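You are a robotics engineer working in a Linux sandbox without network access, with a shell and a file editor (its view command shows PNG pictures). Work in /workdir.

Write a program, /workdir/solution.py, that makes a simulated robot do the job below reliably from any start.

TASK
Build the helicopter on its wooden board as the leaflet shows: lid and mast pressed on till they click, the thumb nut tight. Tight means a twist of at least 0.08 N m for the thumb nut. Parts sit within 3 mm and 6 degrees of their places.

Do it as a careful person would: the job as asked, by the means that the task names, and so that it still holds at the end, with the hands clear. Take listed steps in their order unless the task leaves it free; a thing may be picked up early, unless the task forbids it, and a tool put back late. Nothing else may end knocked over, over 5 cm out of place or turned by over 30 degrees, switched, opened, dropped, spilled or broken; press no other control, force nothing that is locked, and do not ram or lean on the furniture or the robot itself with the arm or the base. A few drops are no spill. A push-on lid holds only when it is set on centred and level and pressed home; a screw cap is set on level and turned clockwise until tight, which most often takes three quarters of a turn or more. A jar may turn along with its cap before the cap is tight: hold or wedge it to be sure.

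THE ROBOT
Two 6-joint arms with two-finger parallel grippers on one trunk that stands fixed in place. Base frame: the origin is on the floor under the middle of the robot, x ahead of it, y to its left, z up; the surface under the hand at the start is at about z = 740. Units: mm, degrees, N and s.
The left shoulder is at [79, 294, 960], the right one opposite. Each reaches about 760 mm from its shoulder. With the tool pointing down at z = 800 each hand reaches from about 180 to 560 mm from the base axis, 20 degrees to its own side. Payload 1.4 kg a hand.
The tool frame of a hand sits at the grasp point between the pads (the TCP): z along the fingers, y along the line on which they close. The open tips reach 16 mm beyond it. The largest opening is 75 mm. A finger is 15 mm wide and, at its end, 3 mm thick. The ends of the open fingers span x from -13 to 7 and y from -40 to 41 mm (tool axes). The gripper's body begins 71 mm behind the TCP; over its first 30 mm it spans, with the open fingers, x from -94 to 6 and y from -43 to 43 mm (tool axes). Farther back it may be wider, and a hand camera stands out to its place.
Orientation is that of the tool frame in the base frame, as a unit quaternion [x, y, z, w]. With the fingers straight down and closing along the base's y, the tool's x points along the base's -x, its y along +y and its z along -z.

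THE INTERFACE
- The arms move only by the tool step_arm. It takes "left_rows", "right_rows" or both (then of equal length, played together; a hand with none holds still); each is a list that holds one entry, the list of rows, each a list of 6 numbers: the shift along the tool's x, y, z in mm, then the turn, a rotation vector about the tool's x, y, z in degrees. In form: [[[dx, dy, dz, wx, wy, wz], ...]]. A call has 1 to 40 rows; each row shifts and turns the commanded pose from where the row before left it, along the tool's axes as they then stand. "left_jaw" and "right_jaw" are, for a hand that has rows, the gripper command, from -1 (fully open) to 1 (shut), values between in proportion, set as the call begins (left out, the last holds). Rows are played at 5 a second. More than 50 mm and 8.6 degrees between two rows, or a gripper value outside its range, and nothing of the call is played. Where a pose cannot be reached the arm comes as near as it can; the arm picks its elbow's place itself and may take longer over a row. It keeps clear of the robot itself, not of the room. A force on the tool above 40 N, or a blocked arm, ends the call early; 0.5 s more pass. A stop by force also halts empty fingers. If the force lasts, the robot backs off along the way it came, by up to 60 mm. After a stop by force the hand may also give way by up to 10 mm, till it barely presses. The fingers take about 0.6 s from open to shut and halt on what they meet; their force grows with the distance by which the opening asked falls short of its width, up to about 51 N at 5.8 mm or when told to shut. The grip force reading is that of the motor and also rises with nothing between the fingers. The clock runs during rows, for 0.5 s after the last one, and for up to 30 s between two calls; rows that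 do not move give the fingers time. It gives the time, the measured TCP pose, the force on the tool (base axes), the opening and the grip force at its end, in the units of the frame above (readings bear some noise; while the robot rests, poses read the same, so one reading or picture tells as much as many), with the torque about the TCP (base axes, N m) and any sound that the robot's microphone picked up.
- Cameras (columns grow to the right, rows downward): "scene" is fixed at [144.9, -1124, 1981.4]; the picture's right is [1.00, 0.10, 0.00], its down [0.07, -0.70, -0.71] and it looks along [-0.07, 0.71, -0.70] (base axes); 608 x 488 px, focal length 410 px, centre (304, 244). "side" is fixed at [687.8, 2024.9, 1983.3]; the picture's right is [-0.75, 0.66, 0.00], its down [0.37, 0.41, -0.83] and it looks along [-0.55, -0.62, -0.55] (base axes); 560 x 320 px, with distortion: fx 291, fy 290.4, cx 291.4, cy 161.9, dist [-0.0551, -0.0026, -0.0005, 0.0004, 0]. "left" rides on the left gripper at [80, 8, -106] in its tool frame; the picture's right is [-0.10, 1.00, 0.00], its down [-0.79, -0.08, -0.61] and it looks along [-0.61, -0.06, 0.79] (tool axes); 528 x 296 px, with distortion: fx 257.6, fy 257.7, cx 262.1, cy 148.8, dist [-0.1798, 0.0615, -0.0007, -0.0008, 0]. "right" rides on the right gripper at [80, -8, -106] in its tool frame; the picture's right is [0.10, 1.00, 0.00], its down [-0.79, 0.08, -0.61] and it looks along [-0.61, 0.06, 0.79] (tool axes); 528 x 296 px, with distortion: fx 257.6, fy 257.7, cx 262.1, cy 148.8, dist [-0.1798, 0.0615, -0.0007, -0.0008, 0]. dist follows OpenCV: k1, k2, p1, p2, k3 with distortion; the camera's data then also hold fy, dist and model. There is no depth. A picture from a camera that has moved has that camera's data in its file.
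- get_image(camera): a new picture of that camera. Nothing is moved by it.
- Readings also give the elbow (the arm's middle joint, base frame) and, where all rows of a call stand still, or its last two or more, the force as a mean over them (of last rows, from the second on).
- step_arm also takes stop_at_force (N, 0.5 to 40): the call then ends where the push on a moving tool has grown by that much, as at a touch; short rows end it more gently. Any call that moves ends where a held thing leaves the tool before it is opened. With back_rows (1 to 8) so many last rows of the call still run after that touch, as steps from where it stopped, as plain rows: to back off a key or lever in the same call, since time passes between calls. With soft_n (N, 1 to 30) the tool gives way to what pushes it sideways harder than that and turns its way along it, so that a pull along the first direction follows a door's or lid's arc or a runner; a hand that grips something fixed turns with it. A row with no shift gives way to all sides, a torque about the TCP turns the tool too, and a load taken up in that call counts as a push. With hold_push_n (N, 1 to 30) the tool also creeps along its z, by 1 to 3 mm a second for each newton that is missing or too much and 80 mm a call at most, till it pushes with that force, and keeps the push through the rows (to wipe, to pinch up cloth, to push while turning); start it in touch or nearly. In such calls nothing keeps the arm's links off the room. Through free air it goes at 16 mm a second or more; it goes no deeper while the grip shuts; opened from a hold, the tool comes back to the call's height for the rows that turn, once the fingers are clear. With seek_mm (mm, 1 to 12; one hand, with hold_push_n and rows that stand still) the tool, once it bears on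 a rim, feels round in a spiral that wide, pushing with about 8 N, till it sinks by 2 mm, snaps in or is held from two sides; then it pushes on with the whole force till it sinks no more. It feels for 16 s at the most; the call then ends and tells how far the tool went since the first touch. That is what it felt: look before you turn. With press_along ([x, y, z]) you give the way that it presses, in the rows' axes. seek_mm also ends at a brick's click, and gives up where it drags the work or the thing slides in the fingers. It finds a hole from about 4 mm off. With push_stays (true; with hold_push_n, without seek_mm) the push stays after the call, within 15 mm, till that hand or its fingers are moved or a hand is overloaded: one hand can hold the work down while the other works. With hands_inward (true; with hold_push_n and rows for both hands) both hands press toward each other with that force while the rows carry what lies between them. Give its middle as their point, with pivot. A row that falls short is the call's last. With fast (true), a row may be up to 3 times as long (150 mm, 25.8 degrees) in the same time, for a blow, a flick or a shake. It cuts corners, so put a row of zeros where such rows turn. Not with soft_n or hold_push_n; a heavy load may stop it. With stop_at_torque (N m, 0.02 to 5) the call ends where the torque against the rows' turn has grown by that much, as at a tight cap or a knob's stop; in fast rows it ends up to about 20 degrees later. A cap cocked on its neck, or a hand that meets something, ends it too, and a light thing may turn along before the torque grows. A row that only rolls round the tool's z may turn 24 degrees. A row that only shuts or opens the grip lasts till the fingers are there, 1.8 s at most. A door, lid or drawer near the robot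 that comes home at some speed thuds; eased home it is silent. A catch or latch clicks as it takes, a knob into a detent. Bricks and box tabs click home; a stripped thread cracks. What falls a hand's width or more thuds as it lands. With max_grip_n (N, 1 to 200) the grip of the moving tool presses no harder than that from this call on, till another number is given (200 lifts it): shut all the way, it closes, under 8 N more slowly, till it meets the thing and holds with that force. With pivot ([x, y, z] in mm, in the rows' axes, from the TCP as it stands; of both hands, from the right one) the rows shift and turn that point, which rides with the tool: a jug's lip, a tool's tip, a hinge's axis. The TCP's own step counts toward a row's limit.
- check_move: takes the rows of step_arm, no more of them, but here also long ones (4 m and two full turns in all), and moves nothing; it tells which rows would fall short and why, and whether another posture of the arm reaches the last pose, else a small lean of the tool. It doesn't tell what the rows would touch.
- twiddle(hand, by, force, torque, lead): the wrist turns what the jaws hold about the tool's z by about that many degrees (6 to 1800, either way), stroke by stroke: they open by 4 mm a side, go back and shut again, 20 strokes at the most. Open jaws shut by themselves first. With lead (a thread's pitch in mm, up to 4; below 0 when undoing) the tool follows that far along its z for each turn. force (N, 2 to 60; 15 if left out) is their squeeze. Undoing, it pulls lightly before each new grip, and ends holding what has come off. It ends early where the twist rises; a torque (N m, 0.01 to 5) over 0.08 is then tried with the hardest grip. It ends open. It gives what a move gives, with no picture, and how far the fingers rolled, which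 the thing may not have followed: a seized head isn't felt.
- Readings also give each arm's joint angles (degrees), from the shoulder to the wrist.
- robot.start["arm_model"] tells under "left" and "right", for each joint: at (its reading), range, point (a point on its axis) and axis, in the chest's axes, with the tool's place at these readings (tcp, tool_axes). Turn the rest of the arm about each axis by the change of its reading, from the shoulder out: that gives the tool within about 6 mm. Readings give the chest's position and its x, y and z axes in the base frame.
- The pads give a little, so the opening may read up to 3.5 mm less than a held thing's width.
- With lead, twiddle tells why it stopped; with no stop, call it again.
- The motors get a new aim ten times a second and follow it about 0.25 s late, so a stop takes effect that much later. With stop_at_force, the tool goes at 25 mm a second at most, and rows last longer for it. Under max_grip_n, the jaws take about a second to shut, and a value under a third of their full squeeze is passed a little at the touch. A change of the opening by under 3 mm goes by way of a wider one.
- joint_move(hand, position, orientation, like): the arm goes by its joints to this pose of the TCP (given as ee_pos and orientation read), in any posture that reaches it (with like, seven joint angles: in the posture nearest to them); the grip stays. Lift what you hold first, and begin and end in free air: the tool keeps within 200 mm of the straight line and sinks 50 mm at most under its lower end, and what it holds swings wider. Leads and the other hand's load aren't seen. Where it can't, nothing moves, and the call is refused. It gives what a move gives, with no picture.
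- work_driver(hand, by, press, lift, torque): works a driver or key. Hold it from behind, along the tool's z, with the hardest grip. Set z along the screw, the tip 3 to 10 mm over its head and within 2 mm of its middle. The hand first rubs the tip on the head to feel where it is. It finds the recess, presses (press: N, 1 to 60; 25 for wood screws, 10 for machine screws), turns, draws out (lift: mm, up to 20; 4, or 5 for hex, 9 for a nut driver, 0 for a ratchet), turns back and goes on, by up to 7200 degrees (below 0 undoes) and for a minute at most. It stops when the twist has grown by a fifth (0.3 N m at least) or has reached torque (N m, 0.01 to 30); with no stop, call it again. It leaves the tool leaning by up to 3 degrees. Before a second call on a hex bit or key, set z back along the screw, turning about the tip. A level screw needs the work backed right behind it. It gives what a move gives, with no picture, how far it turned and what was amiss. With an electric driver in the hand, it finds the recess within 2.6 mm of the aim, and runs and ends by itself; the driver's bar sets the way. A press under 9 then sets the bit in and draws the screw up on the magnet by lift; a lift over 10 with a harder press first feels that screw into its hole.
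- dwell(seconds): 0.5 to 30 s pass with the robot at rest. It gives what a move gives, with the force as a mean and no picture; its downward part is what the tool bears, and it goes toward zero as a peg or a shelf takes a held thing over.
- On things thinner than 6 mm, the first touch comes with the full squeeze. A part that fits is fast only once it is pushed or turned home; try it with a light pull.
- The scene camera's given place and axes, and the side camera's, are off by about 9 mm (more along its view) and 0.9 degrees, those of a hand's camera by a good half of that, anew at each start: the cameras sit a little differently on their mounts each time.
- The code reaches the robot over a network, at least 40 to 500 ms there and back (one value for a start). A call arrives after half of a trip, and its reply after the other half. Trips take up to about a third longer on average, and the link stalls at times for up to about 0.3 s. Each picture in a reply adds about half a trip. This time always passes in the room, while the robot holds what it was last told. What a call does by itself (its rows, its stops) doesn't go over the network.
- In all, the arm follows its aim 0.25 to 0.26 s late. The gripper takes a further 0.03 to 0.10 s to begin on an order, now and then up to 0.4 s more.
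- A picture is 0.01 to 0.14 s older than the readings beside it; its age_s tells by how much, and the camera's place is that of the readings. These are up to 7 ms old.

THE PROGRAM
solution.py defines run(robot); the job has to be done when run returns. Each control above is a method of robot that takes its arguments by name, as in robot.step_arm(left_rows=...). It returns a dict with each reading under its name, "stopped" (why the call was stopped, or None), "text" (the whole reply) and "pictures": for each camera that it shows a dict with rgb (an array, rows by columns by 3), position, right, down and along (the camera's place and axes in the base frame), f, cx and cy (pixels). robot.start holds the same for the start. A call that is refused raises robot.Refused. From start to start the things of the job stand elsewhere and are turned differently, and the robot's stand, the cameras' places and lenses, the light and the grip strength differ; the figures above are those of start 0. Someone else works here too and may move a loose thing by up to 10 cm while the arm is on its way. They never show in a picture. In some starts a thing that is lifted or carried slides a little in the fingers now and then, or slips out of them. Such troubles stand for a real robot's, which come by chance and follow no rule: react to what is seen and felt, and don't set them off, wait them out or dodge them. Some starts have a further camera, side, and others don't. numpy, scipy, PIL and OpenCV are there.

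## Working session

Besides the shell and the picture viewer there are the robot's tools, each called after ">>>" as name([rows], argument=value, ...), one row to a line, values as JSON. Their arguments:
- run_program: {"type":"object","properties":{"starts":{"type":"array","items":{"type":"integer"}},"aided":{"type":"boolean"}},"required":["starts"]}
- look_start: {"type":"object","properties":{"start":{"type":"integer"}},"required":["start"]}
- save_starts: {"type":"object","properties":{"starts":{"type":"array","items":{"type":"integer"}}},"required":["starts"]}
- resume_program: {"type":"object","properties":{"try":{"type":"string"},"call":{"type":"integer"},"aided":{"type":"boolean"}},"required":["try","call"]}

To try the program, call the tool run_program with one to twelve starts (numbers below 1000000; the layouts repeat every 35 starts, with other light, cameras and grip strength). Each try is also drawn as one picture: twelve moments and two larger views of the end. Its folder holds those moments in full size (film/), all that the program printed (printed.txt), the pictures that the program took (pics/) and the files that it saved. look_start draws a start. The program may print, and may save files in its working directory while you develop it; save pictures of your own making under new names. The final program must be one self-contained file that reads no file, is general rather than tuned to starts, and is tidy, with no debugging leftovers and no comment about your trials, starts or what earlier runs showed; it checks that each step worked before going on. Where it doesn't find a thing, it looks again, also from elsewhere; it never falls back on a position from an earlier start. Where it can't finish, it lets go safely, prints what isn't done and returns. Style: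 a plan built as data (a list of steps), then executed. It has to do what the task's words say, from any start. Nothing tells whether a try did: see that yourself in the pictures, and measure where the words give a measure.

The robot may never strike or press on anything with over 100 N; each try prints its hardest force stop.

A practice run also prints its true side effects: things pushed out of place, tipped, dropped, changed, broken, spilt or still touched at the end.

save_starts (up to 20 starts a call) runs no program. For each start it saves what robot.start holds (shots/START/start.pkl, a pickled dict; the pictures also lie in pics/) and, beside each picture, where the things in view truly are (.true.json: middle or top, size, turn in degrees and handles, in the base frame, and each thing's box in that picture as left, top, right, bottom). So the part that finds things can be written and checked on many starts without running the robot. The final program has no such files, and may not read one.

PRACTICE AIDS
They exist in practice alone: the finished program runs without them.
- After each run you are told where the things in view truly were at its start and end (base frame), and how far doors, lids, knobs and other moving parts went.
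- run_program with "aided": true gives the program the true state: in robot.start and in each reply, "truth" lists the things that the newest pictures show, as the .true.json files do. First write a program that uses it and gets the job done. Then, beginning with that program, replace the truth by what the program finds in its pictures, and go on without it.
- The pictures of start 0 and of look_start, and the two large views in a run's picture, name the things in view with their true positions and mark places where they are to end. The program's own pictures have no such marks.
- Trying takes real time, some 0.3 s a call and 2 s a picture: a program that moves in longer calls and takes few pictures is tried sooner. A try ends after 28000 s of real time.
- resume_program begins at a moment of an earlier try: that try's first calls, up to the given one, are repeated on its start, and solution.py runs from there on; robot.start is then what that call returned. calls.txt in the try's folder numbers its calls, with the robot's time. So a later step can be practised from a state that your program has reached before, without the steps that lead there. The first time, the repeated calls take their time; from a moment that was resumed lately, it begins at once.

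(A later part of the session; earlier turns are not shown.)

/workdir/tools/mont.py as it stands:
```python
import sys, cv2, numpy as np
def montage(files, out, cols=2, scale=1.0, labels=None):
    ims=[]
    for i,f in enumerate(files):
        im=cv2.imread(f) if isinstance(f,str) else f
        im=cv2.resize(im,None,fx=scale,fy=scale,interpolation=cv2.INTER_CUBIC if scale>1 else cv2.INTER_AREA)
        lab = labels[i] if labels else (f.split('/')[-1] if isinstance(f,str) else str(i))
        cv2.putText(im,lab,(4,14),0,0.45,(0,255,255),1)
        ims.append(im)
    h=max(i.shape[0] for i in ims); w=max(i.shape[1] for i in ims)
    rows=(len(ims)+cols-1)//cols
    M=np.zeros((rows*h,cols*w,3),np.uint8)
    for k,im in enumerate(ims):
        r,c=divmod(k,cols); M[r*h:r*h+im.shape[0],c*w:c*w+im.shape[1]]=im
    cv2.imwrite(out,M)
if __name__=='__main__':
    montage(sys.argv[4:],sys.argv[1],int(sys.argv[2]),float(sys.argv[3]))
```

```bash
cd /workdir && cat > tools/base.py <<'E'
import numpy as np, cv2, pickle, time
from scipy.spatial.transform import Rotation as Rot

def Rz(d): return Rot.from_euler('z',d,degrees=True).as_matrix()
def Ry(d): return Rot.from_euler('y',d,degrees=True).as_matrix()
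def Rx(d): return Rot.from_euler('x',d,degrees=True).as_matrix()
DOWN=np.diag([-1.,1,-1])
def pose(p,R):
    T=np.eye(4); T[:3,:3]=R; T[:3,3]=p; return T
def read_pose(r,h):
    return pose(r[h+'_ee_pos'],Rot.from_quat(r[h+'_orientation']).as_matrix())
def rows_between(A,B,mm=30,deg=8):
    d=np.linalg.norm(B[:3,3]-A[:3,3]); rv=Rot.from_matrix(A[:3,:3].T@B[:3,:3]).as_rotvec()
    n=int(max(1,np.ceil(d/mm),np.ceil(np.degrees(np.linalg.norm(rv))/deg)))
    rows=[]; R=A[:3,:3]
    for i in range(n):
        rows.append([*(R.T@(B[:3,3]-A[:3,3])/n),*np.degrees(rv/n)])
        R=R@Rot.from_rotvec(rv/n).as_matrix()
    return [[float(v) for v in r] for r in rows]
class Kin:
    def __init__(s,start,h):
        m=start['arm_model'][h]; idx=[0,1,3,4,5,6]
        s.q0=np.array(m['at'])[idx]; s.rng=np.array(m['range'])[idx]
        C=np.array(start['chest axes']).T; c=np.array(start['chest position'])
        s.pt=np.array(m['point'])[idx]@C.T+c; s.ax=np.array(m['axis'])[idx]@C.T
        s.ax/=np.linalg.norm(s.ax,axis=1)[:,None]
        s.T0=pose(C@np.array(m['tcp'])+c,Rot.from_matrix(C@np.array(m['tool_axes']).T).as_matrix())
    def fk(s,q,jac=False):
        T=np.eye(4); P=[];A=[]
        for i in range(6):
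            P.append(T[:3,:3]@s.pt[i]+T[:3,3]); A.append(T[:3,:3]@s.ax[i])
            R=cv2.Rodrigues(s.ax[i]*np.radians(q[i]-s.q0[i]))[0]
            T=T@pose(s.pt[i]-R@s.pt[i],R)
        T=T@s.T0
        if jac:
            P=np.array(P);A=np.array(A)
            return T,np.vstack([np.cross(A,T[:3,3]-P).T,A.T]),P
        return T
    def ik(s,T,q=None):
        q=s.q0.copy() if q is None else np.array(q,float)
        W=np.array([1,1,1,200,200,200.])
        for it in range(60):
            F,J,_=s.fk(q,True)
            e=np.r_[T[:3,3]-F[:3,3],Rot.from_matrix(T[:3,:3]@F[:3,:3].T).as_rotvec()]*W
            if np.linalg.norm(e)<0.05: break
            J=J*W[:,None]
            dq=np.degrees(np.linalg.solve(J.T@J+25*np.eye(6),J.T@e))
            dq*=min(1,25/np.abs(dq).max())
            q=np.clip(q+dq,s.rng[:,0],s.rng[:,1])
        return q,np.linalg.norm(e)
E
cat > tmp/k.py <<'E'
import sys; sys.path.insert(0,'tools')
from base import *
st=pickle.load(open('shots/0/start.pkl','rb'))
np.set_printoptions(precision=1,suppress=True,linewidth=200)
for h in ['left','right']:
    K=Kin(st,h)
    print(K.fk(K.q0))
K=Kin(st,'right')
for z in [760,850,950,1000,1050]:
  for tilt in [0,15,30]:
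    out=[]
    for r in range(80,760,40):
        T=pose([60+r,-300,z],Ry(-tilt)@DOWN)
        q,e=K.ik(T)
        out.append(f'{r}' if e<1 else '---')
    print(z,tilt,' '.join(out))
E
python3 tmp/k.py
```

```text
[[ -1.    0.    0.  340. ]
 [  0.    1.    0.  202.6]
 [ -0.    0.   -1.  963.2]
 [  0.    0.    0.    1. ]]
[[  -1.     0.     0.   287.4]
 [   0.     1.    -0.  -422.6]
 [  -0.    -0.    -1.   984.5]
 [   0.     0.     0.     1. ]]
760 0 80 120 160 200 240 280 320 360 400 440 480 --- --- --- --- --- ---
760 15 --- 120 160 200 240 280 320 360 400 440 480 520 --- --- --- --- ---
760 30 --- --- --- 200 240 280 320 360 400 440 480 520 560 600 --- --- ---
850 0 80 120 160 200 240 280 320 360 400 440 --- --- --- --- --- --- ---
850 15 80 120 160 200 240 280 320 360 400 440 480 520 --- --- --- --- ---
850 30 80 120 160 200 240 280 320 360 400 440 480 520 560 600 --- --- ---
950 0 80 120 160 200 240 280 320 360 400 --- --- --- --- --- --- --- ---
950 15 80 120 160 200 240 280 320 360 400 440 480 --- --- --- --- --- ---
950 30 80 120 160 200 240 280 320 360 400 440 480 520 560 --- --- --- ---
1000 0 --- 120 160 200 240 280 320 --- --- --- --- --- --- --- --- --- ---
1000 15 80 120 160 200 240 280 320 360 400 440 --- --- --- --- --- --- ---
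1000 30 80 120 160 200 240 280 320 360 400 440 480 520 --- --- --- --- ---
1050 0 --- --- --- --- --- --- --- --- --- --- --- --- --- --- --- --- ---
1050 15 --- 120 160 200 240 280 320 360 400 --- --- --- --- --- --- --- ---
1050 30 80 120 160 200 240 280 320 360 400 440 480 --- --- --- --- --- ---
```

```bash
cd /workdir && cat > tools/lay.py <<'E'
import json,pickle,glob,numpy as np
def things(s):
    out={}
    for f in glob.glob(f'/workdir/shots/{s}/pics/*.true.json'):
        for t in json.load(open(f))['things']:
            out[(t['name'],tuple(t['centre']))]=t
    return list(out.values())
if __name__=='__main__':
  for s in range(35):
    T=things(s)
    st=pickle.load(open(f'/workdir/shots/{s}/start.pkl','rb'))
    def f(t):
        c=np.array(t['centre'][:2]); dl=np.hypot(*(c-[60,300])); dr=np.hypot(*(c-[60,-300]))
        nm=t['name'].split()[-1] if 'rotor' not in t['name'] else t['name'].replace('rotor','').strip()
        return f"{nm} {c[0]:.0f},{c[1]:.0f},{t['yaw']:.0f}({'L' if dl<dr else 'R'}{min(dl,dr):.0f})"
    print(s,len(st['pictures']),' '.join(f(t) for t in sorted(T,key=lambda t:t['name']) if t['name']!='landing leg'))
  print({t['name']:(t['size'],t['foot_top_z']) for s in range(35) for t in things(s)})
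E
python3 tools/lay.py
```

```text
0 4 blue 518,-337,-90(R459) cell 418,363,-122(L364) cell 330,389,-79(L284) fuselage 368,200,150(L324) lid 316,274,-178(L257) holder 581,205,-78(L530) spacer 633,-110,-7(R604) spacer 314,-317,167(R255) red 589,-364,-98(R533) mast 437,-210,-104(R388) panel 421,-456,15(R393) nut 378,-350,-12(R322)
1 4 blue 591,-370,-86(R536) cell 610,15,66(L619) cell 287,84,86(L313) fuselage 261,255,176(L206) lid 418,312,174(L358) holder 470,170,-65(L430) spacer 244,-109,98(R265) spacer 218,-215,-36(R179) red 515,-352,-85(R458) mast 386,-249,57(R330) panel 300,-515,-17(R322) nut 454,-372,-178(R401)
2 4 blue 448,-450,-91(R416) cell 295,216,35(L250) cell 201,143,96(L211) fuselage 230,59,139(L295) lid 350,308,18(L290) holder 439,132,-91(L415) spacer 308,-408,-32(R270) spacer 368,-440,-72(R338) red 549,-429,-75(R506) mast 201,-529,-137(R269) panel 312,-519,98(R334) nut 517,-171,-109(R475)
3 4 blue 514,-363,-87(R458) board 465,-20,-90(R492) cell 429,354,-84(L373) cell 310,33,15(L366) fuselage 289,126,121(L288) lid 422,209,9(L373) spacer 291,-39,-90(R349) spacer 278,-232,59(R228) red 589,-345,86(R531) mast 397,-235,-77(R343) panel 388,-425,134(R351) nut 316,-130,46(R307)
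4 4 blue 533,-346,-108(R475) cell 377,378,75(L326) cell 620,170,67(L575) fuselage 380,156,-62(L351) lid 348,287,-132(L288) holder 538,278,-90(L479) spacer 450,128,-48(L426) spacer 400,-340,179(R342) red 636,-411,-93(R587) mast 405,-210,82(R357) panel 406,-503,8(R401) nut 703,-21,25(R701)
5 4 blue 473,-366,-83(R418) board 465,-70,-90(R466) cell 275,139,115(L269) cell 402,375,106(L350) fuselage 297,63,-93(L335) lid 379,189,-168(L338) spacer 372,-354,-19(R317) spacer 267,-63,26(R315) red 593,-405,-99(R543) mast 290,-176,29(R261) panel 352,-480,-50(R343) nut 344,-304,-57(R284)
6 4 blue 493,-458,102(R461) cell 319,300,-67(L259) cell 307,170,-21(L279) fuselage 301,-125,-93(R298) lid 300,46,-77(L349) holder 468,216,-101(L417) spacer 512,-259,8(R454) spacer 381,-326,-114(R322) red 579,-380,-88(R525) mast 393,-262,5(R335) panel 362,-472,-50(R348) nut 326,-328,58(R267)
7 4 blue 506,-405,-94(R458) board 415,-70,-90(R423) cell 574,16,-46(L587) cell 574,203,59(L523) fuselage 306,102,-44(L316) lid 313,384,-129(L267) spacer 232,-320,-35(R173) spacer 230,-134,85(R238) red 589,-250,-88(R531) mast 311,-240,-56(R258) panel 357,-456,122(R335) nut 280,-328,1(R222)
8 4 blue 394,-306,95(R334) board 415,-20,-90(R452) cell 350,365,-45(L297) cell 508,396,-20(L458) fuselage 226,-141,0(R230) lid 258,405,66(L224) holder 538,215,-76(L485) spacer 346,168,8(L315) red 505,-334,-90(R446) mast 604,-349,96(R546) panel 287,-417,158(R255) nut 608,-79,78(R591)
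9 4 blue 391,-479,-90(R376) board 365,-170,-90(R332) cell 231,-6,-128(R340) cell 334,22,171(L390) fuselage 191,152,-100(L198) lid 355,218,-154(L306) spacer 204,-77,-90(R265) spacer 194,-307,156(R134) red 488,-456,-101(R456) mast 193,-219,-87(R156) panel 283,-662,-162(R425) nut 226,-415,-119(R202)
10 4 blue 402,-466,-93(R380) board 365,-170,-90(R332) cell 201,154,97(L203) cell 264,64,148(L312) fuselage 302,-10,12(R378) lid 478,302,2(L418) spacer 311,-451,-94(R293) spacer 530,-282,-39(R470) red 480,-465,-90(R451) mast 197,-27,-125(R305) panel 258,-601,82(R360) nut 534,-502,-107(R515)
11 4 blue 459,-299,-98(R399) board 415,-20,-90(R452) cell 308,311,146(L248) cell 257,228,99(L210) fuselage 239,-134,-52(R244) lid 468,418,-69(L425) holder 549,249,-112(L492) spacer 573,-13,100(R588) red 575,-283,-96(R515) mast 368,-219,-5(R318) panel 259,-327,-7(R201) nut 357,-310,-179(R297)
12 4 blue 522,-522,-89(R513) board 515,-170,-90(R473) cell 755,33,98(L745) cell 680,152,-110(L637) fuselage 337,1,-17(L408) lid 586,275,-40(L527) spacer 388,-576,-129(R429) spacer 340,-275,42(R281) red 638,-491,-90(R609) mast 330,-200,-154(R288) panel 402,-409,96(R359) nut 692,-377,-86(R637)
13 4 blue 507,-406,-79(R459) cell 432,238,-169(L377) cell 394,139,172(L371) fuselage 397,432,39(L362) lid 344,234,17(L292) holder 588,239,-65(L532) spacer 307,-142,-115(R293) spacer 401,-402,-166(R356) red 647,-242,95(R590) mast 365,-243,81(R310) panel 338,-528,160(R360) nut 335,-360,33(R281)
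14 4 blue 392,-391,86(R344) cell 259,403,-26(L224) cell 182,221,-28(L145) fuselage 387,382,156(L337) lid 304,96,170(L318) holder 500,205,-96(L450) spacer 262,-239,17(R211) spacer 536,-430,57(R493) red 470,-381,-87(R418) mast 179,-185,30(R165) panel 285,-377,-38(R238) nut 213,44,130(L298)
15 4 blue 469,-435,89(R431) cell 290,-138,148(R281) cell 337,23,-151(L392) fuselage 568,294,-5(L508) lid 419,366,-129(L365) holder 516,148,-115(L481) spacer 290,-52,-14(R338) spacer 252,-453,97(R246) red 651,-431,-86(R605) mast 370,-319,-65(R311) panel 345,-431,-101(R314) nut 283,-298,-129(R223)
16 4 blue 451,-408,-103(R406) board 415,-70,-90(R423) cell 251,250,27(L197) cell 309,105,71(L316) fuselage 329,202,129(L286) lid 350,428,-30(L317) spacer 255,-31,-166(R332) spacer 230,-106,-178(R258) red 592,-367,-71(R536) mast 230,-220,93(R188) panel 276,-335,80(R219) nut 300,-218,-153(R254)
17 4 blue 477,-447,-101(R442) board 465,-120,-90(R443) cell 330,292,-15(L270) cell 556,238,142(L500) fuselage 304,100,162(L315) lid 286,2,27(L374) spacer 321,-343,36(R265) spacer 521,-265,159(R462) red 583,-454,-81(R545) mast 281,-101,-142(R297) panel 339,-493,-126(R339) nut 390,-331,51(R331)
18 4 blue 586,-416,-78(R539) board 465,-120,-90(R443) cell 369,237,-161(L315) cell 395,103,42(L389) fuselage 317,132,-79(L307) lid 301,300,162(L241) spacer 280,-1,71(R371) spacer 285,-313,143(R225) red 698,-432,98(R652) mast 266,-183,-148(R237) panel 410,-427,174(R372) nut 499,-371,69(R445)
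19 4 blue 419,-387,-92(R369) board 365,-70,-90(R382) cell 284,201,5(L245) cell 319,288,-94(L259) fuselage 189,-38,154(R292) lid 205,50,18(L289) spacer 181,-155,50(R189) spacer 235,-467,-104(R242) red 495,-401,-97(R447) mast 207,-255,-62(R154) panel 325,-393,97(R281) nut 216,-374,-134(R173)
20 4 blue 551,-484,-88(R524) cell 380,102,103(L376) cell 345,-39,-124(R386) fuselage 412,241,-143(L357) lid 379,39,108(L412) holder 573,120,-73(L544) spacer 484,-642,-131(R545) spacer 408,-353,145(R352) red 634,-495,-85(R606) mast 344,-264,-149(R286) panel 357,-549,4(R388) nut 789,-469,-118(R748)
21 4 blue 443,-332,-87(R384) board 415,-20,-90(R452) cell 331,176,85(L298) cell 305,230,140(L255) fuselage 283,388,97(L240) lid 254,150,-54(L245) holder 493,278,-120(L434) spacer 230,53,153(L300) red 519,-362,-88(R463) mast 231,-65,-124(R291) panel 328,-262,132(R271) nut 668,-361,48(R611)
22 4 blue 530,-416,-89(R484) cell 446,78,-6(L445) cell 275,-88,-176(R302) fuselage 382,92,-125(L383) lid 434,333,117(L375) holder 613,106,-97(L586) spacer 342,-437,0(R314) spacer 300,-268,-63(R242) red 604,-440,-98(R562) mast 420,-540,-38(R433) panel 420,-367,10(R366) nut 285,-492,-47(R296)
23 4 blue 538,-391,-94(R487) cell 378,247,174(L322) cell 480,265,-172(L421) fuselage 550,344,-15(L492) lid 382,150,-155(L355) holder 557,148,-85(L520) spacer 301,85,-55(L323) spacer 470,-383,33(R418) red 623,-164,-89(R579) mast 281,-418,-35(R251) panel 419,-485,-156(R404) nut 663,-389,57(R610)
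24 4 blue 516,-437,-92(R476) board 465,-120,-90(R443) cell 588,57,121(L581) cell 357,282,90(L298) fuselage 323,149,100(L303) lid 489,269,6(L430) spacer 654,-60,-153(R641) spacer 320,-140,71(R305) red 577,-406,-92(R528) mast 377,-354,-80(R322) panel 417,-471,177(R396) nut 719,-337,16(R660)
25 4 blue 479,-353,-88(R422) board 415,-20,-90(R452) cell 443,473,21(L420) cell 308,301,-107(L248) fuselage 381,142,2(L358) lid 323,410,-61(L285) spacer 201,97,22(L247) spacer 293,-185,57(R260) red 537,-384,91(R484) mast 378,-210,-99(R330) panel 342,-370,47(R291) nut 269,-113,-24(R280)
26 4 blue 529,-308,-94(R469) board 465,30,-90(L487) cell 450,346,-49(L393) cell 497,187,14(L451) fuselage 315,345,-40(L259) lid 372,206,70(L326) spacer 385,-147,-62(R359) spacer 417,-269,157(R358) red 611,-262,89(R552) mast 258,4,-44(L356) panel 354,-369,161(R302) nut 454,-129,109(R430)
27 4 blue 445,-347,-87(R388) board 415,-20,-90(R452) cell 290,371,-36(L241) cell 528,369,64(L473) fuselage 255,109,104(L273) lid 294,224,176(L246) spacer 320,-244,-176(R266) spacer 310,-291,43(R250) red 507,-313,-90(R447) mast 238,-48,162(R309) panel 326,-490,165(R327) nut 382,-183,-47(R343)
28 4 blue 429,-513,-91(R426) cell 404,223,-156(L353) cell 260,-299,43(R200) fuselage 352,54,33(L382) lid 273,147,-76(L262) holder 538,128,-69(L508) spacer 253,-481,-101(R265) spacer 613,-508,-39(R591) red 518,-487,-87(R495) mast 351,-436,9(R321) panel 336,-627,-94(R428) nut 244,-369,101(R197)
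29 4 blue 568,-313,-87(R508) board 515,30,-90(L529) cell 388,346,-176(L331) cell 415,268,-85(L356) fuselage 348,-53,171(R379) lid 455,192,-175(L409) spacer 325,41,-176(L371) spacer 336,-153,-177(R313) red 647,-260,-92(R588) mast 417,-140,-67(R391) panel 466,-382,8(R414) nut 296,-250,42(R241)
30 4 blue 500,-328,-75(R441) cell 394,293,57(L334) cell 392,164,-6(L359) fuselage 309,337,78(L252) lid 311,229,35(L261) holder 587,231,-107(L531) spacer 321,-332,-162(R263) spacer 384,-230,96(R331) red 619,-316,-79(R559) mast 297,85,-93(L320) panel 359,-473,153(R345) nut 634,-64,119(R621)
31 4 blue 446,-362,-96(R391) cell 302,302,126(L242) cell 326,237,-50(L273) fuselage 470,462,-129(L441) lid 282,409,-49(L247) holder 517,260,-105(L459) spacer 595,-214,-60(R542) spacer 406,-166,140(R371) red 530,-361,-93(R474) mast 253,-99,-164(R279) panel 315,-322,-9(R256) nut 323,-164,-6(R296)
32 4 blue 449,-500,-164(R437) cell 309,121,-68(L307) cell 457,344,-129(L399) fuselage 395,160,35(L363) lid 396,270,133(L337) holder 587,220,-92(L533) spacer 469,-205,94(R420) spacer 322,-113,-168(R322) red 634,-320,-90(R574) mast 342,-20,29(R397) panel 460,-307,-157(R400) nut 572,-212,-23(R520)
33 4 blue 525,-451,-99(R489) cell 591,-23,72(R599) cell 380,1,121(L438) fuselage 306,53,57(L349) lid 526,263,-107(L467) holder 510,78,-83(L502) spacer 281,-299,147(R221) spacer 351,-454,131(R329) red 429,-447,-98(R397) mast 292,-186,-102(R258) panel 304,-577,60(R369) nut 325,-361,42(R272)
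34 4 blue 460,-315,-90(R400) board 415,-20,-90(R452) cell 310,378,67(L262) cell 386,197,142(L342) fuselage 291,228,145(L242) lid 516,433,-101(L475) holder 554,277,-87(L495) spacer 337,-373,-61(R286) red 521,-348,-88(R463) mast 281,-251,-53(R226) panel 360,-468,-33(R344) nut 582,-222,-165(R528)
{'fuselage': ([56.0, 46.0, 44.0], [740.0, 784.0]), 'flight cell': ([19.0, 32.0, 50.0], [740.0, 790.0]), 'landing leg': ([103.0, 16.0, 98.0], [740.0, 838.0]), 'red rotor': ([300.0, 34.0, 16.0], [740.0, 756.0]), 'mast spacer': ([20.0, 20.0, 16.0], [740.0, 756.0]), 'blue rotor': ([300.0, 34.0, 16.0], [740.0, 756.0]), 'solar panel': ([90.0, 90.0, 16.0], [740.0, 756.0]), 'fuselage lid': ([56.0, 46.0, 35.0], [740.0, 775.0]), 'rotor mast': ([58.0, 58.0, 124.0], [740.0, 864.0]), 'thumb nut': ([28.0, 28.0, 14.0], [740.0, 754.0]), 'leg holder': ([160.0, 70.0, 95.0], [740.0, 835.0]), 'build board': ([220.0, 220.0, 50.0], [740.0, 790.0])}
```

```bash
cd /workdir && cat > tmp/k.py <<'E'
import sys; sys.path.insert(0,'tools')
from base import *
st=pickle.load(open('shots/0/start.pkl','rb'))
np.set_printoptions(precision=1,suppress=True,linewidth=200)
p=st['pictures']['scene']
def ray(u,v): return p['along']+p['right']*(u-p['cx'])/p['f']+p['down']*(v-p['cy'])/p['f']
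for u,v,z in [(462,268,745),(503,357,745),(520,238,950),(579,306,950),(520,238,1000),(579,306,1000),(422,260,750),(355,188,740),(353,430,740),(598,452,740)]:
    d=ray(u,v); print(u,v,p['position']+d*(z-p['position'][2])/d[2])
cv2.imwrite('tmp/m.png',cv2.resize(p['rgb'][150:470,320:608,::-1],None,fx=4,fy=4,interpolation=cv2.INTER_CUBIC))
E
python3 tmp/k.py
```

```text
462 268 [675.9  54.6 745. ]
503 357 [ 741.4 -344.1  745. ]
520 238 [824.4  30.1 950. ]
579 306 [ 921.8 -268.7  950. ]
520 238 [ 791.5  -25.8 1000. ]
579 306 [ 884.1 -310.1 1000. ]
422 260 [517.5  79.5 750. ]
355 188 [239.5 561.1 740. ]
353 430 [ 242.8 -630.9  740. ]
598 452 [ 938.1 -625.4  740. ]
```

View /workdir/tmp/m.png

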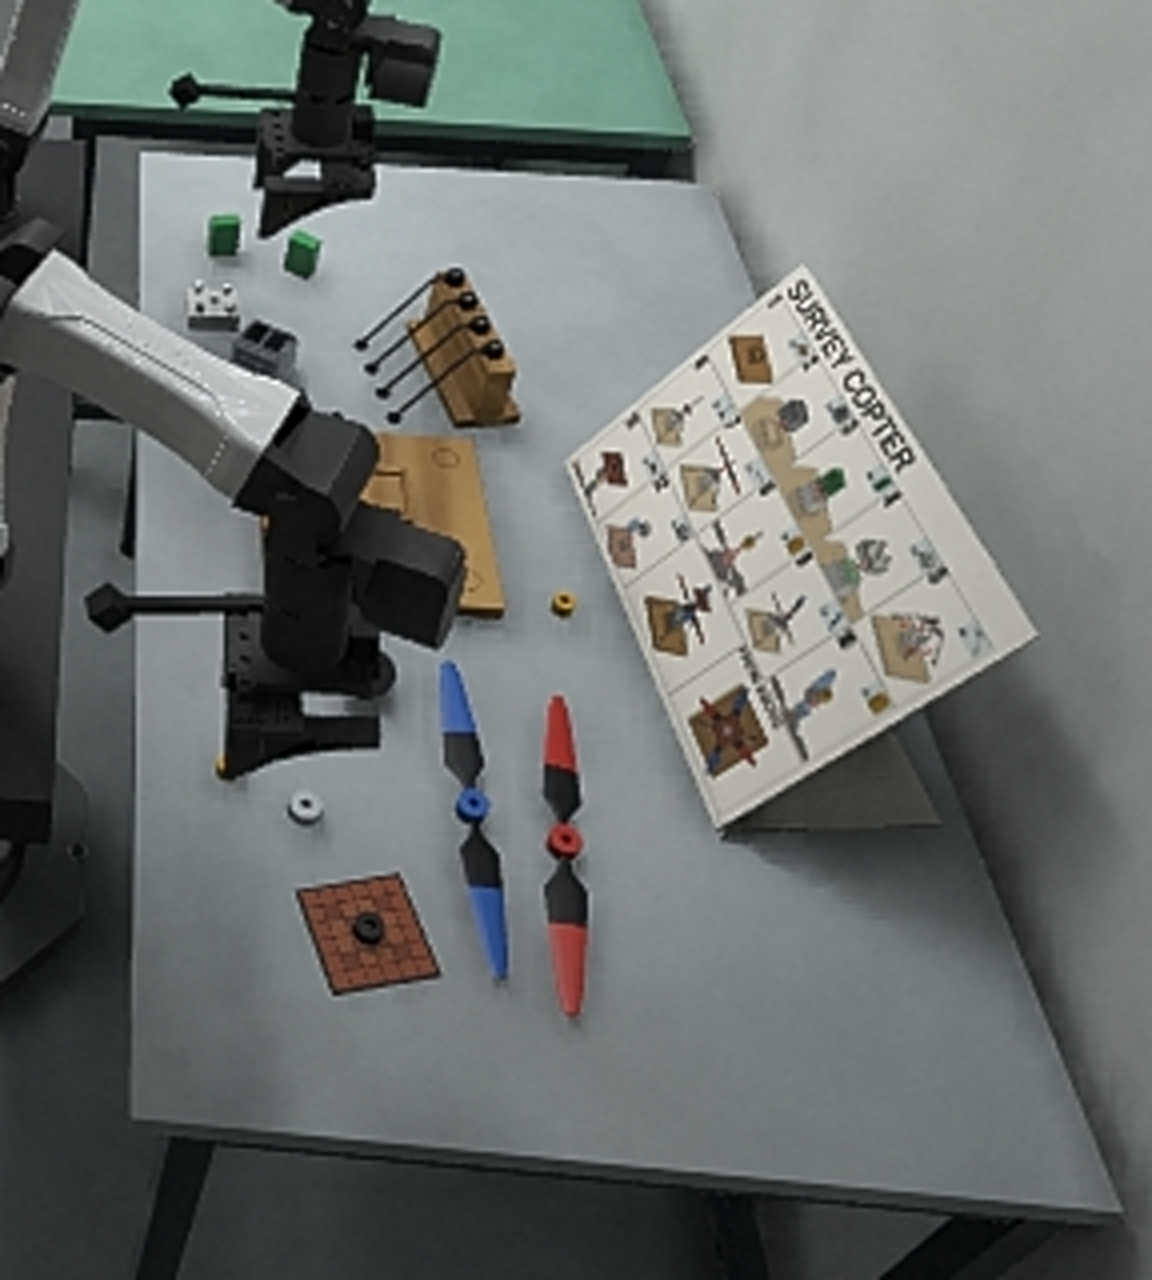

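```bash
cd /workdir && cat > tmp/explore.py <<'E'
import os
def run(robot):
    print(os.getcwd(), os.listdir('.'), os.path.exists('/workdir/tools/base.py'))
    st=robot.start
    cmd={h:read_pose(st,h) for h in ('left','right')}
    K={h:Kin(st,h) for h in cmd}
    def go(h,T,**kw):
        rows=rows_between(cmd[h],T)
        r=robot.step_arm(**{h+'_rows':[rows]},**kw)
        cmd[h]=T
        print(h,np.round(T[:3,3]),r[h+'_ee_pos'],r['stopped'],list(r['pictures']))
        return r
    home={h:cmd[h].copy() for h in cmd}
    first=True
    for h,us in (('right',[0.85,0.55]),('left',[0.15,0.4])):
        sy=300 if h=='left' else -300
        for u in us:
            for v in (0.75,0.48,0.2):
                P=np.array([676,55,745.])+u*np.array([65,-399,0])+v*np.array([165,27,215])
                yaw=np.degrees(np.arctan2(P[1]-sy,P[0]-60))
                best=None
                for dist in (70,90,110,130,160):
                    for tilt in (40,50,60,70):
                        R=Rz(yaw)@Ry(-tilt)@DOWN
                        T=pose(P-R@np.array([9,0,dist]),R)
                        q,e=K[h].ik(T)
                        if e<1 and q[2]>15 and best is None: best=T; print(dist,tilt,q.round())
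                if best is None: continue
                r=go(h,best)
                if first: print(r['text']); first=False
                robot.get_image(camera=h)
        go(h,home[h])
E
cat tools/base.py tmp/explore.py > solution.py
```

```text
(no output)
```

>>> run_program(starts=[0], aided=true)

```text
start 0: the program ran to its end; ended at 35 s after 26 calls; force stops 0; side effects: none; picture: runs/004_start0/film.png
truly, at the start (base frame, mm): fuselage middle [368.0, 200.0, 762.0], turned 150.0 degrees; flight cell middle [418.0, 363.0, 765.0], turned -122.0 degrees; flight cell middle [330.0, 389.0, 765.0], turned -79.0 degrees; landing leg middle [521.0, 251.0, 789.0], turned -168.0 degrees; landing leg middle [529.0, 214.0, 789.0], turned -168.0 degrees; landing leg middle [537.0, 176.0, 789.0], turned -168.0 degrees; landing leg middle [545.0, 139.0, 789.0], turned -168.0 degrees; red rotor middle [589.0, -364.0, 748.0], turned -98.0 degrees; mast spacer middle [633.0, -110.0, 748.0], turned -7.0 degrees; blue rotor middle [518.0, -337.0, 748.0], turned -90.0 degrees; mast spacer middle [314.0, -317.0, 748.0], turned 167.0 degrees; solar panel middle [421.0, -456.0, 748.0], turned 15.0 degrees; fuselage lid middle [316.0, 274.0, 757.0], turned -178.0 degrees; rotor mast middle [437.0, -210.0, 802.0], turned -104.0 degrees; thumb nut middle [378.0, -350.0, 747.0], turned -12.0 degrees; leg holder middle [581.0, 205.0, 787.0], turned -78.0 degrees
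truly, at the end (base frame, mm): fuselage middle [368.0, 200.0, 762.0], turned 150.0 degrees; flight cell middle [418.0, 363.0, 765.0], turned -122.0 degrees; flight cell middle [330.0, 389.0, 765.0], turned -79.0 degrees; landing leg middle [521.0, 251.0, 789.0], turned -168.0 degrees; landing leg middle [529.0, 214.0, 789.0], turned -168.0 degrees; landing leg middle [537.0, 176.0, 789.0], turned -168.0 degrees; landing leg middle [545.0, 139.0, 789.0], turned -168.0 degrees; red rotor middle [589.0, -364.0, 748.0], turned -98.0 degrees; mast spacer middle [633.0, -110.0, 748.0], turned -7.0 degrees; blue rotor middle [518.0, -337.0, 748.0], turned -90.0 degrees; mast spacer middle [314.0, -317.0, 748.0], turned 167.0 degrees; solar panel middle [421.0, -456.0, 748.0], turned 15.0 degrees; fuselage lid middle [316.0, 274.0, 757.0], turned -178.0 degrees; rotor mast middle [437.0, -210.0, 802.0], turned -104.0 degrees; thumb nut middle [378.0, -350.0, 747.0], turned -12.0 degrees; leg holder middle [581.0, 205.0, 787.0], turned -78.0 degrees
/workdir/runs/004_start0 ['.link', 'solution.py', 'printed.txt', 'pics'] True
70 70 [ 3. 72. 28. 11. 90. -0.]
right [ 792. -267.  939.] [788.9, -267.6, 925.8] None []
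clock: 4.5
left_ee_pos: [340.0, 202.9, 963.3]
left_orientation: [0.003, 1.0, 0.003, 0.002]
left_ft_force: [0.1, 0.9, 0.0]
left_moment: [-0.01, -0.02, 0.01]
left_gripper_width: 75.0
left_grasp_force: 0.1
left_joint angles: [16.9, 14.5, 0.0, 92.0, 73.4, 90.3, 16.6]
left_elbow: [142.1, 275.0, 1216.1]
right_ee_pos: [788.9, -267.6, 925.8]
right_orientation: [-0.022, 0.828, 0.011, 0.56]
right_ft_force: [6.1, -0.1, 0.2]
right_moment: [-0.03, 0.09, 0.03]
right_gripper_width: 75.0
right_grasp_force: 0.1
right_joint angles: [2.5, 72.0, 0.0, 28.5, 11.3, 89.9, -0.4]
right_elbow: [331.0, -287.8, 1041.9]
right joints allow a turn about the tool's z of: [110.0, -110.0]
chest position: [0.1, 0.0, 960.0]
chest axes: [[1.0, 0.0, 0.0], [0.0, 1.0, 0.0], [0.0, 0.0, 1.0]]
70 60 [ 2. 64. 45. 10. 90. -0.]
right [ 754. -273.  891.] [757.5, -274.2, 900.6] None []
70 50 [ 2. 63. 54. 14. 90. -0.]
right [ 716. -280.  840.] [720.2, -282.6, 843.1] None []
70 70 [11. 68. 35.  7. 90. -0.]
right [ 774. -157.  939.] [771.0, -156.5, 929.3] None []
70 60 [11. 62. 49.  9. 90. -0.]
right [ 736. -163.  891.] [734.8, -162.3, 887.5] None []
70 50 [12. 61. 57. 12. 90. -0.]
right [ 698. -169.  840.] [699.8, -166.9, 840.7] None []
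right [ 287. -423.  984.] [287.5, -421.0, 984.2] None []
90 70 [21. 64. 41.  5. 90. -0.]
left [733.  44. 945.] [732.3, 43.3, 941.4] None []
70 60 [23. 70. 33. 16. 90. -0.]
left [713.  30. 891.] [715.4, 28.7, 892.0] None []
70 50 [24. 70. 38. 22. 90. -0.]
left [675.  20. 840.] [674.6, 21.2, 840.6] None []
160 70 [27. 59. 45.  6. 90. -0.]
left [694. -18. 969.] [692.7, -17.8, 965.3] None []
90 70 [29. 76. 30.  4. 90. -0.]
left [710. -53. 887.] [708.9, -51.4, 886.5] None []
70 70 [ 31.  74.  50. -14.  90.  -0.]
left [681. -67. 820.] [681.6, -69.0, 824.6] None []
left [340. 203. 963.] [342.1, 201.9, 962.3] None []
```

```bash
cd /workdir && ls runs/004_start0 runs/004_start0/pics; cat runs/004_start0/calls.txt | head; python3 - <<'E'
import sys,glob,cv2; sys.path.insert(0,'tools')
from mont import montage
fs=sorted(f for f in glob.glob('runs/004_start0/pics/*.png') if '000_' not in f)
ims=[cv2.imread(f)[::-1,::-1][40:,60:470].copy() for f in fs]
montage(ims[:6],'tmp/m.png',2,2.2); montage(ims[6:],'tmp/m2.png',2,2.2)
E
```

```text
runs/004_start0:
calls.txt
film
film.png
pics
printed.txt
solution.py

runs/004_start0/pics:
000_left.json
000_left.png
000_right.json
000_right.png
000_scene.json
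000_scene.png
000_side.json
000_side.png
002_right.json
002_right.png
005_right.json
005_right.png
007_right.json
007_right.png
009_right.json
009_right.png
012_right.json
012_right.png
014_right.json
014_right.png
018_left.json
018_left.png
021_left.json
021_left.png
023_left.json
023_left.png
025_left.json
025_left.png
028_left.json
028_left.png
030_left.json
030_left.png
1 4.5 s step_arm
2 4.7 s get_image
3 6.4 s step_arm
4 6.6 s get_image
5 8.0 s step_arm
6 8.2 s get_image
7 10.3 s step_arm
8 10.5 s get_image
9 12.0 s step_arm
10 12.2 s get_image
```

View /workdir/tmp/m.png

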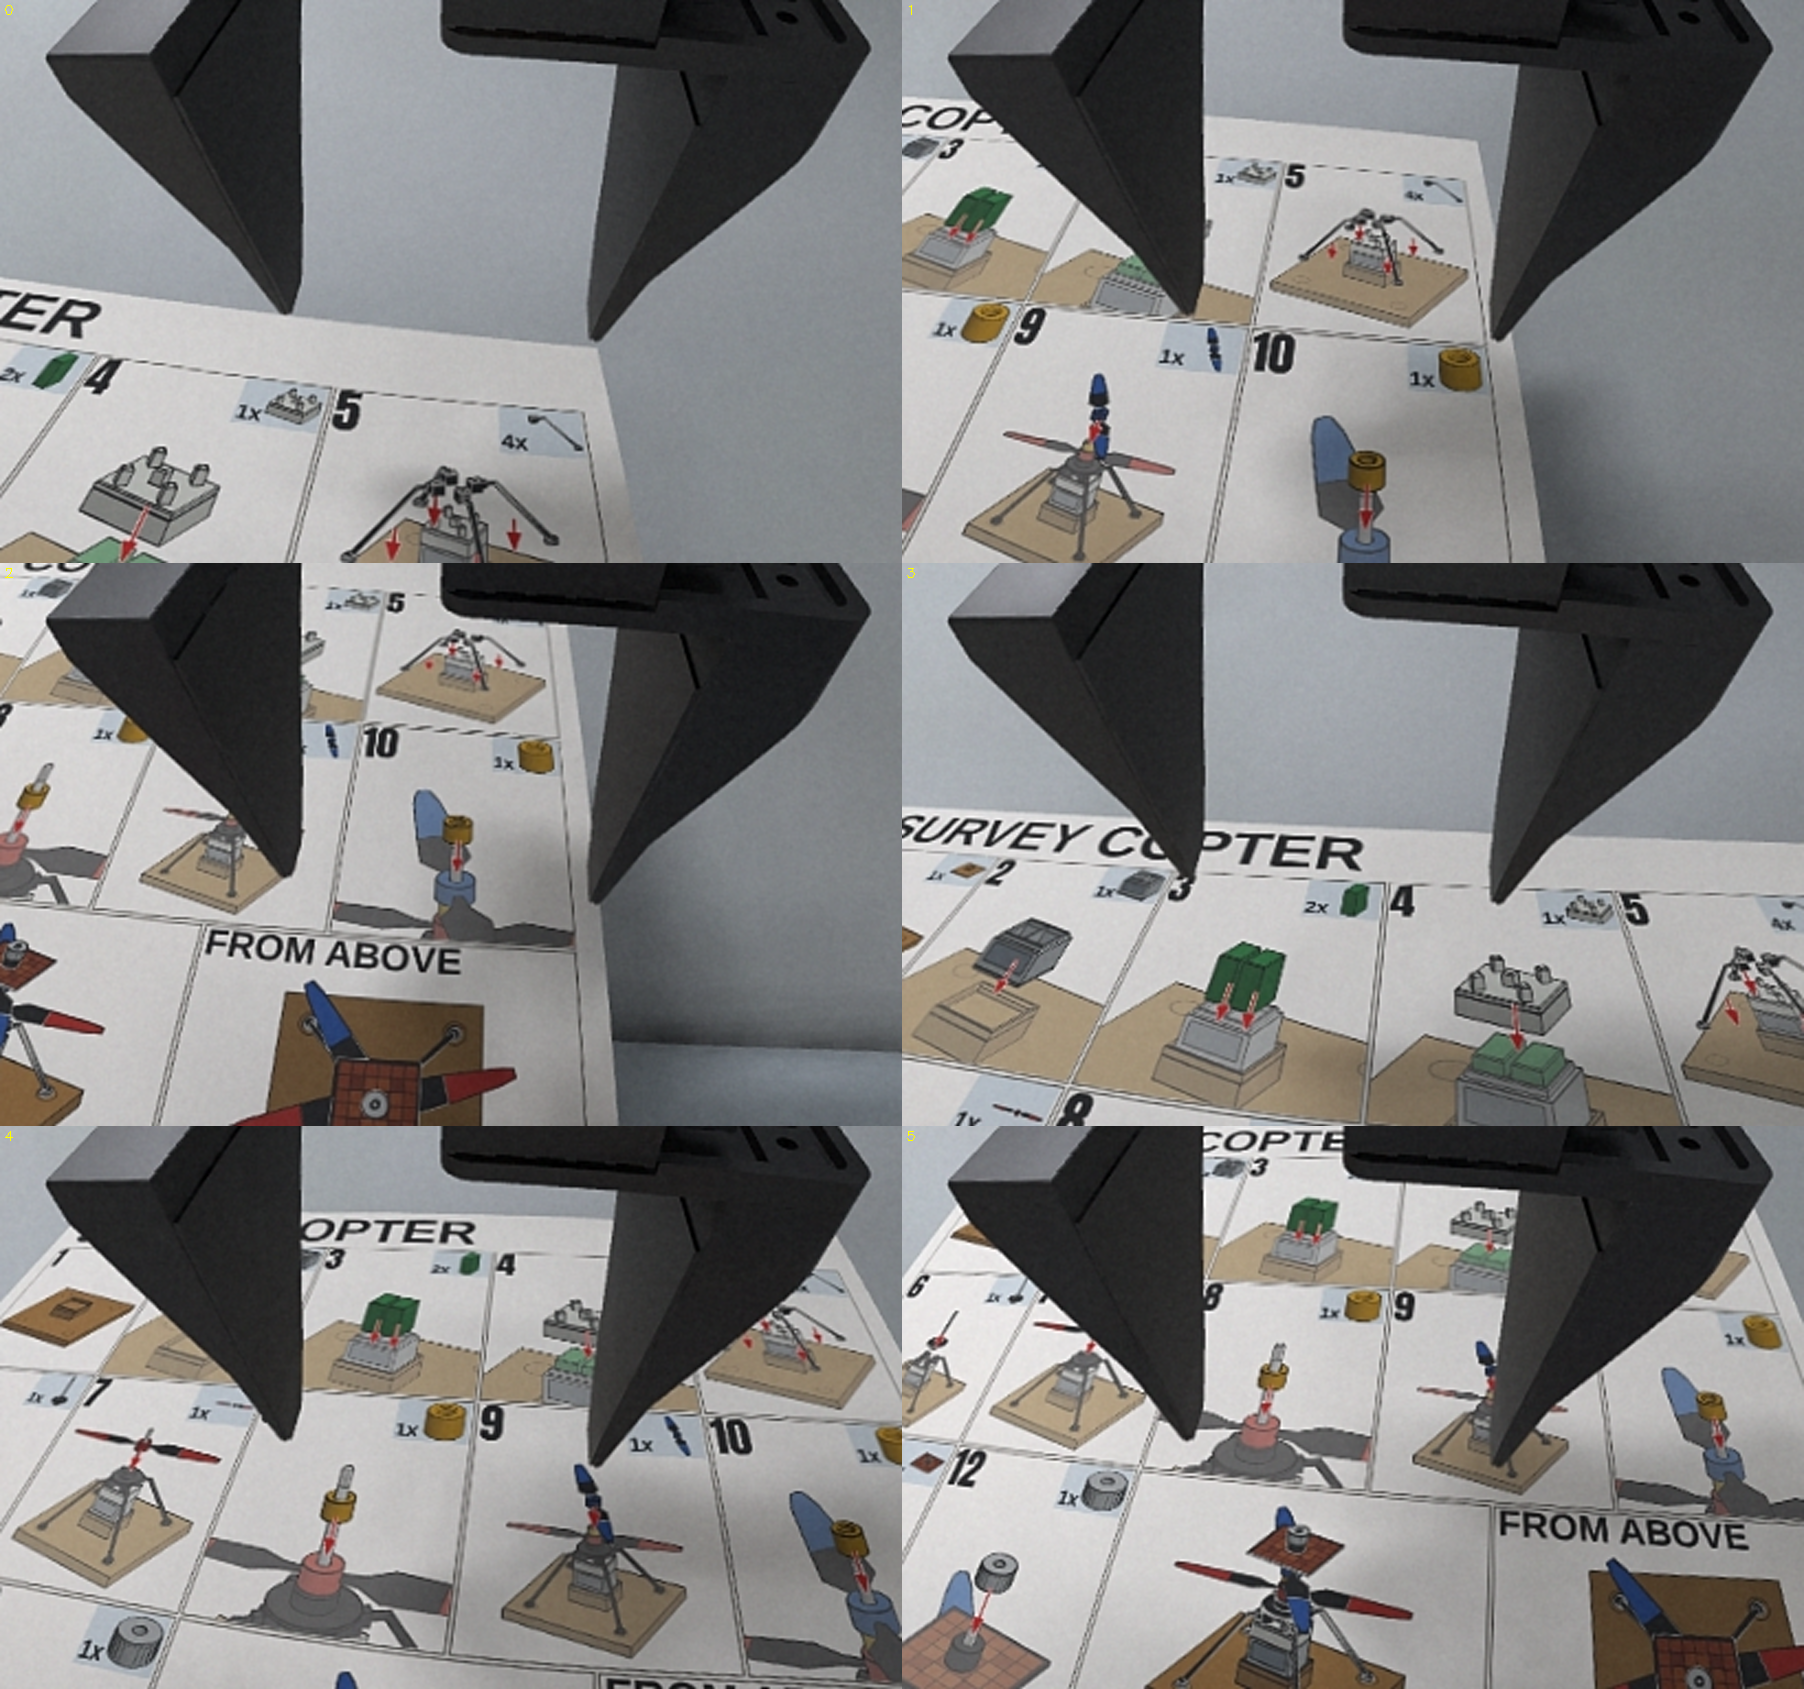

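View /workdir/tmp/m2.png

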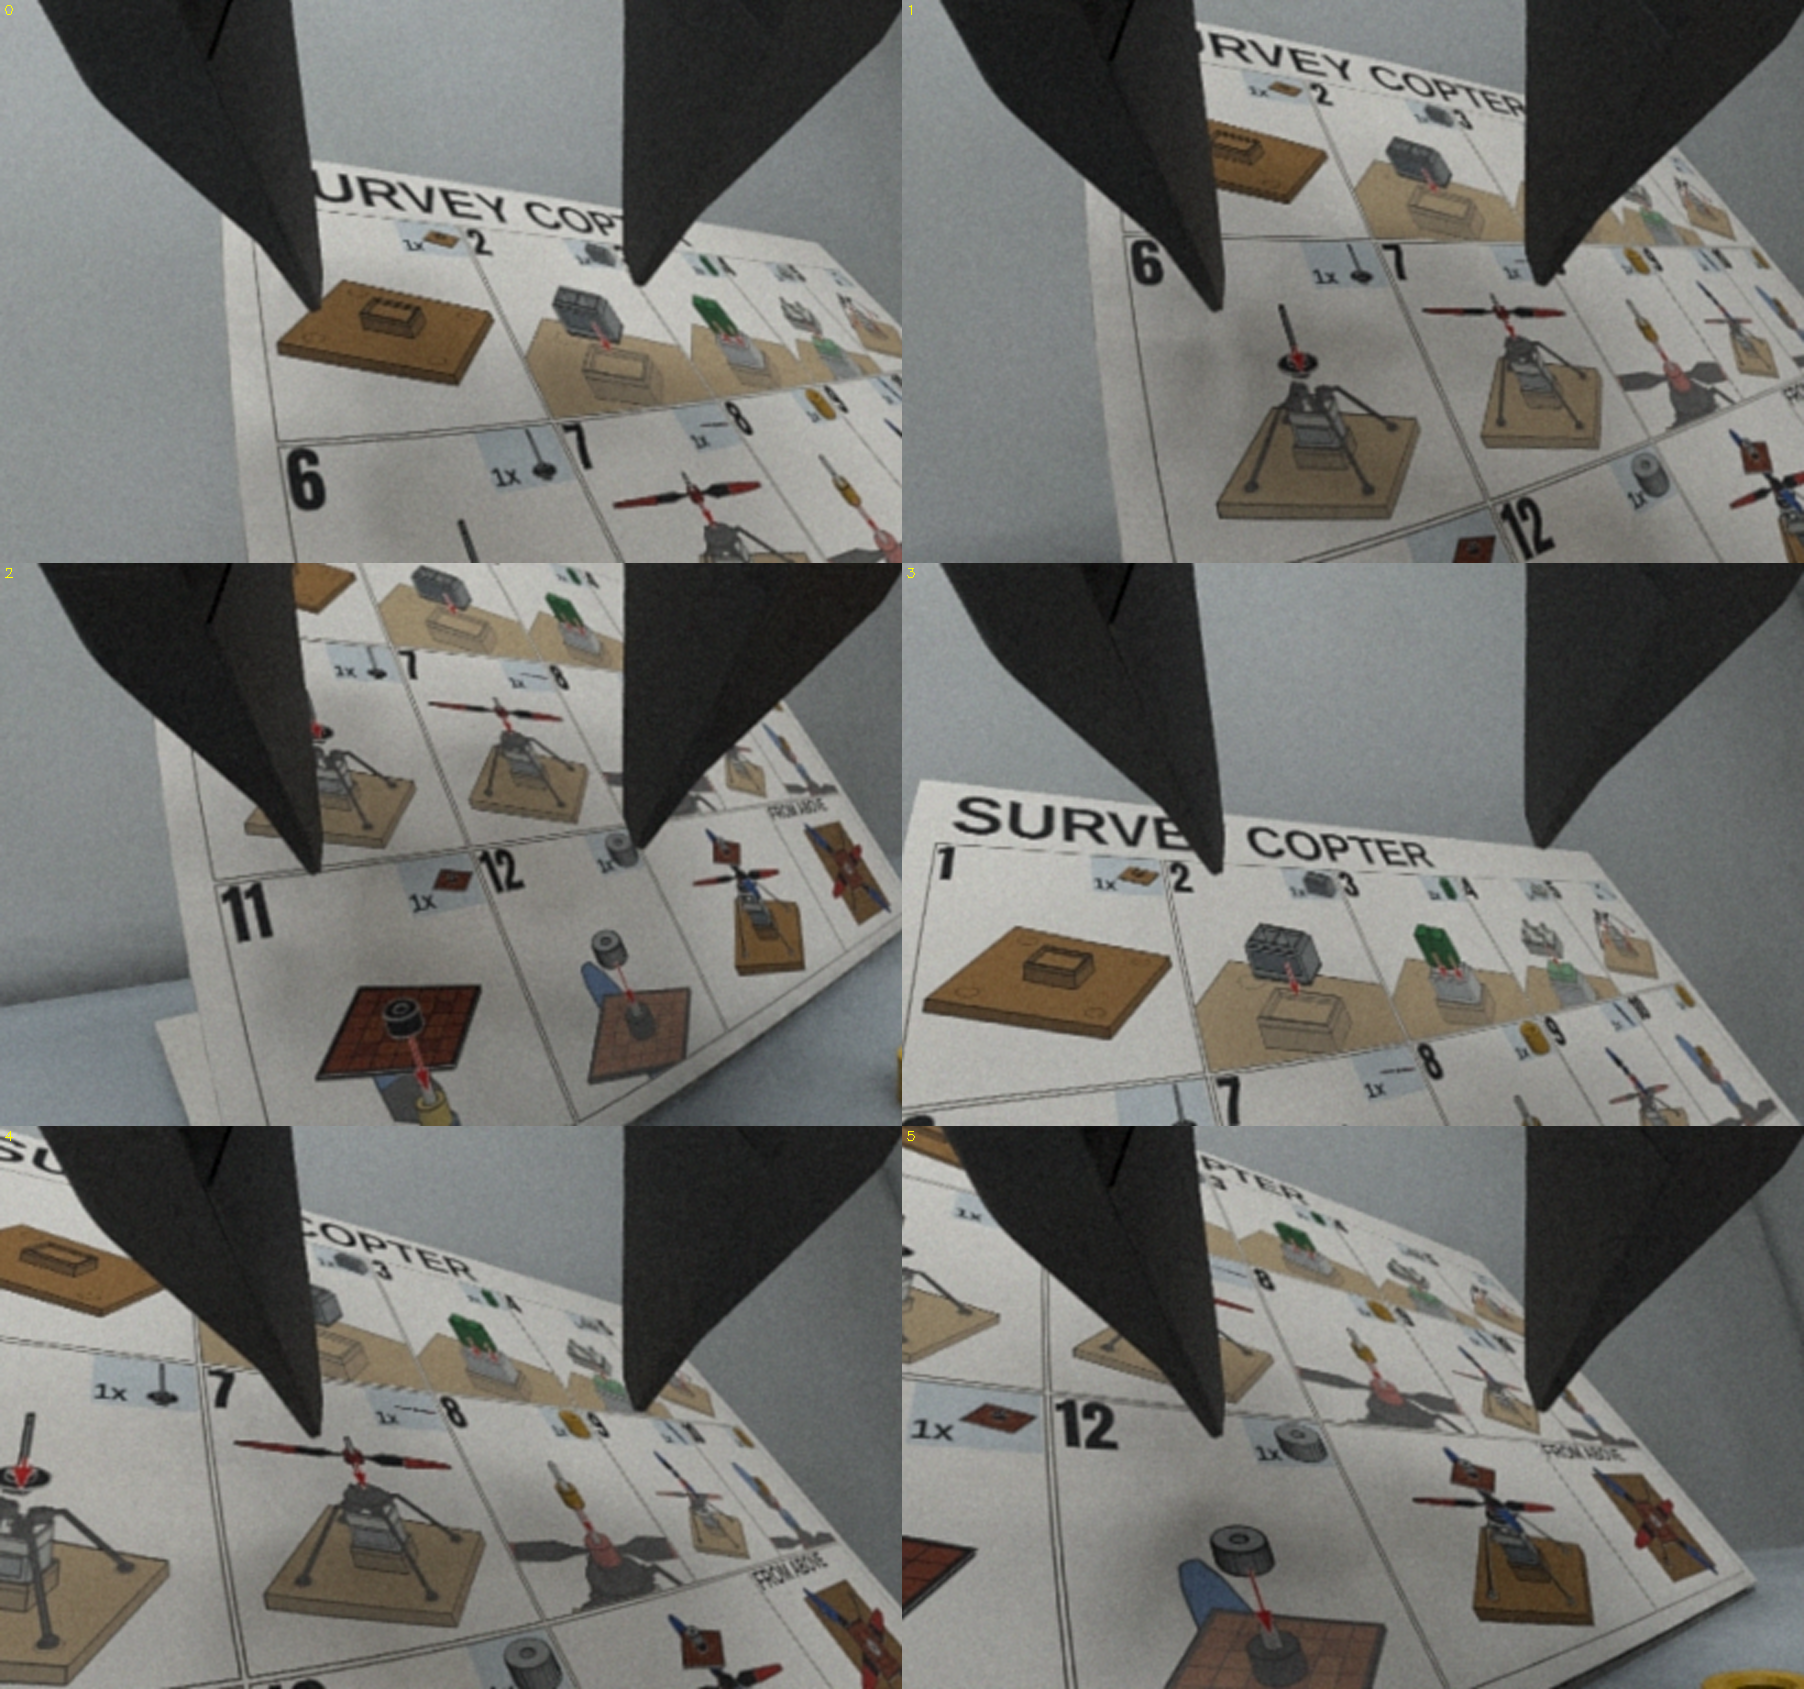

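```bash
cd /workdir && cat > tmp/k.py <<'E'
import sys; sys.path.insert(0,'tools')
from base import *
from mont import montage
from lay import things
ims=[]
for s in range(35):
    st=pickle.load(open(f'shots/{s}/start.pkl','rb'))
    p=st['pictures']['scene']
    P=np.array([650,-150,800.])-p['position']
    u=int(p['cx']+p['f']*(P@p['right'])/(P@p['along'])); v=int(p['cy']+p['f']*(P@p['down'])/(P@p['along']))
    im=cv2.copyMakeBorder(p['rgb'][:,:,::-1],200,200,200,200,0)
    ims.append(im[v+200-110:v+200+110,u+200-130:u+200+110].copy())
montage(ims[:18],'tmp/m.png',6,1.4);montage(ims[18:],'tmp/m2.png',6,1.4)
E
python3 tmp/k.py
```

```text
(no output)
```

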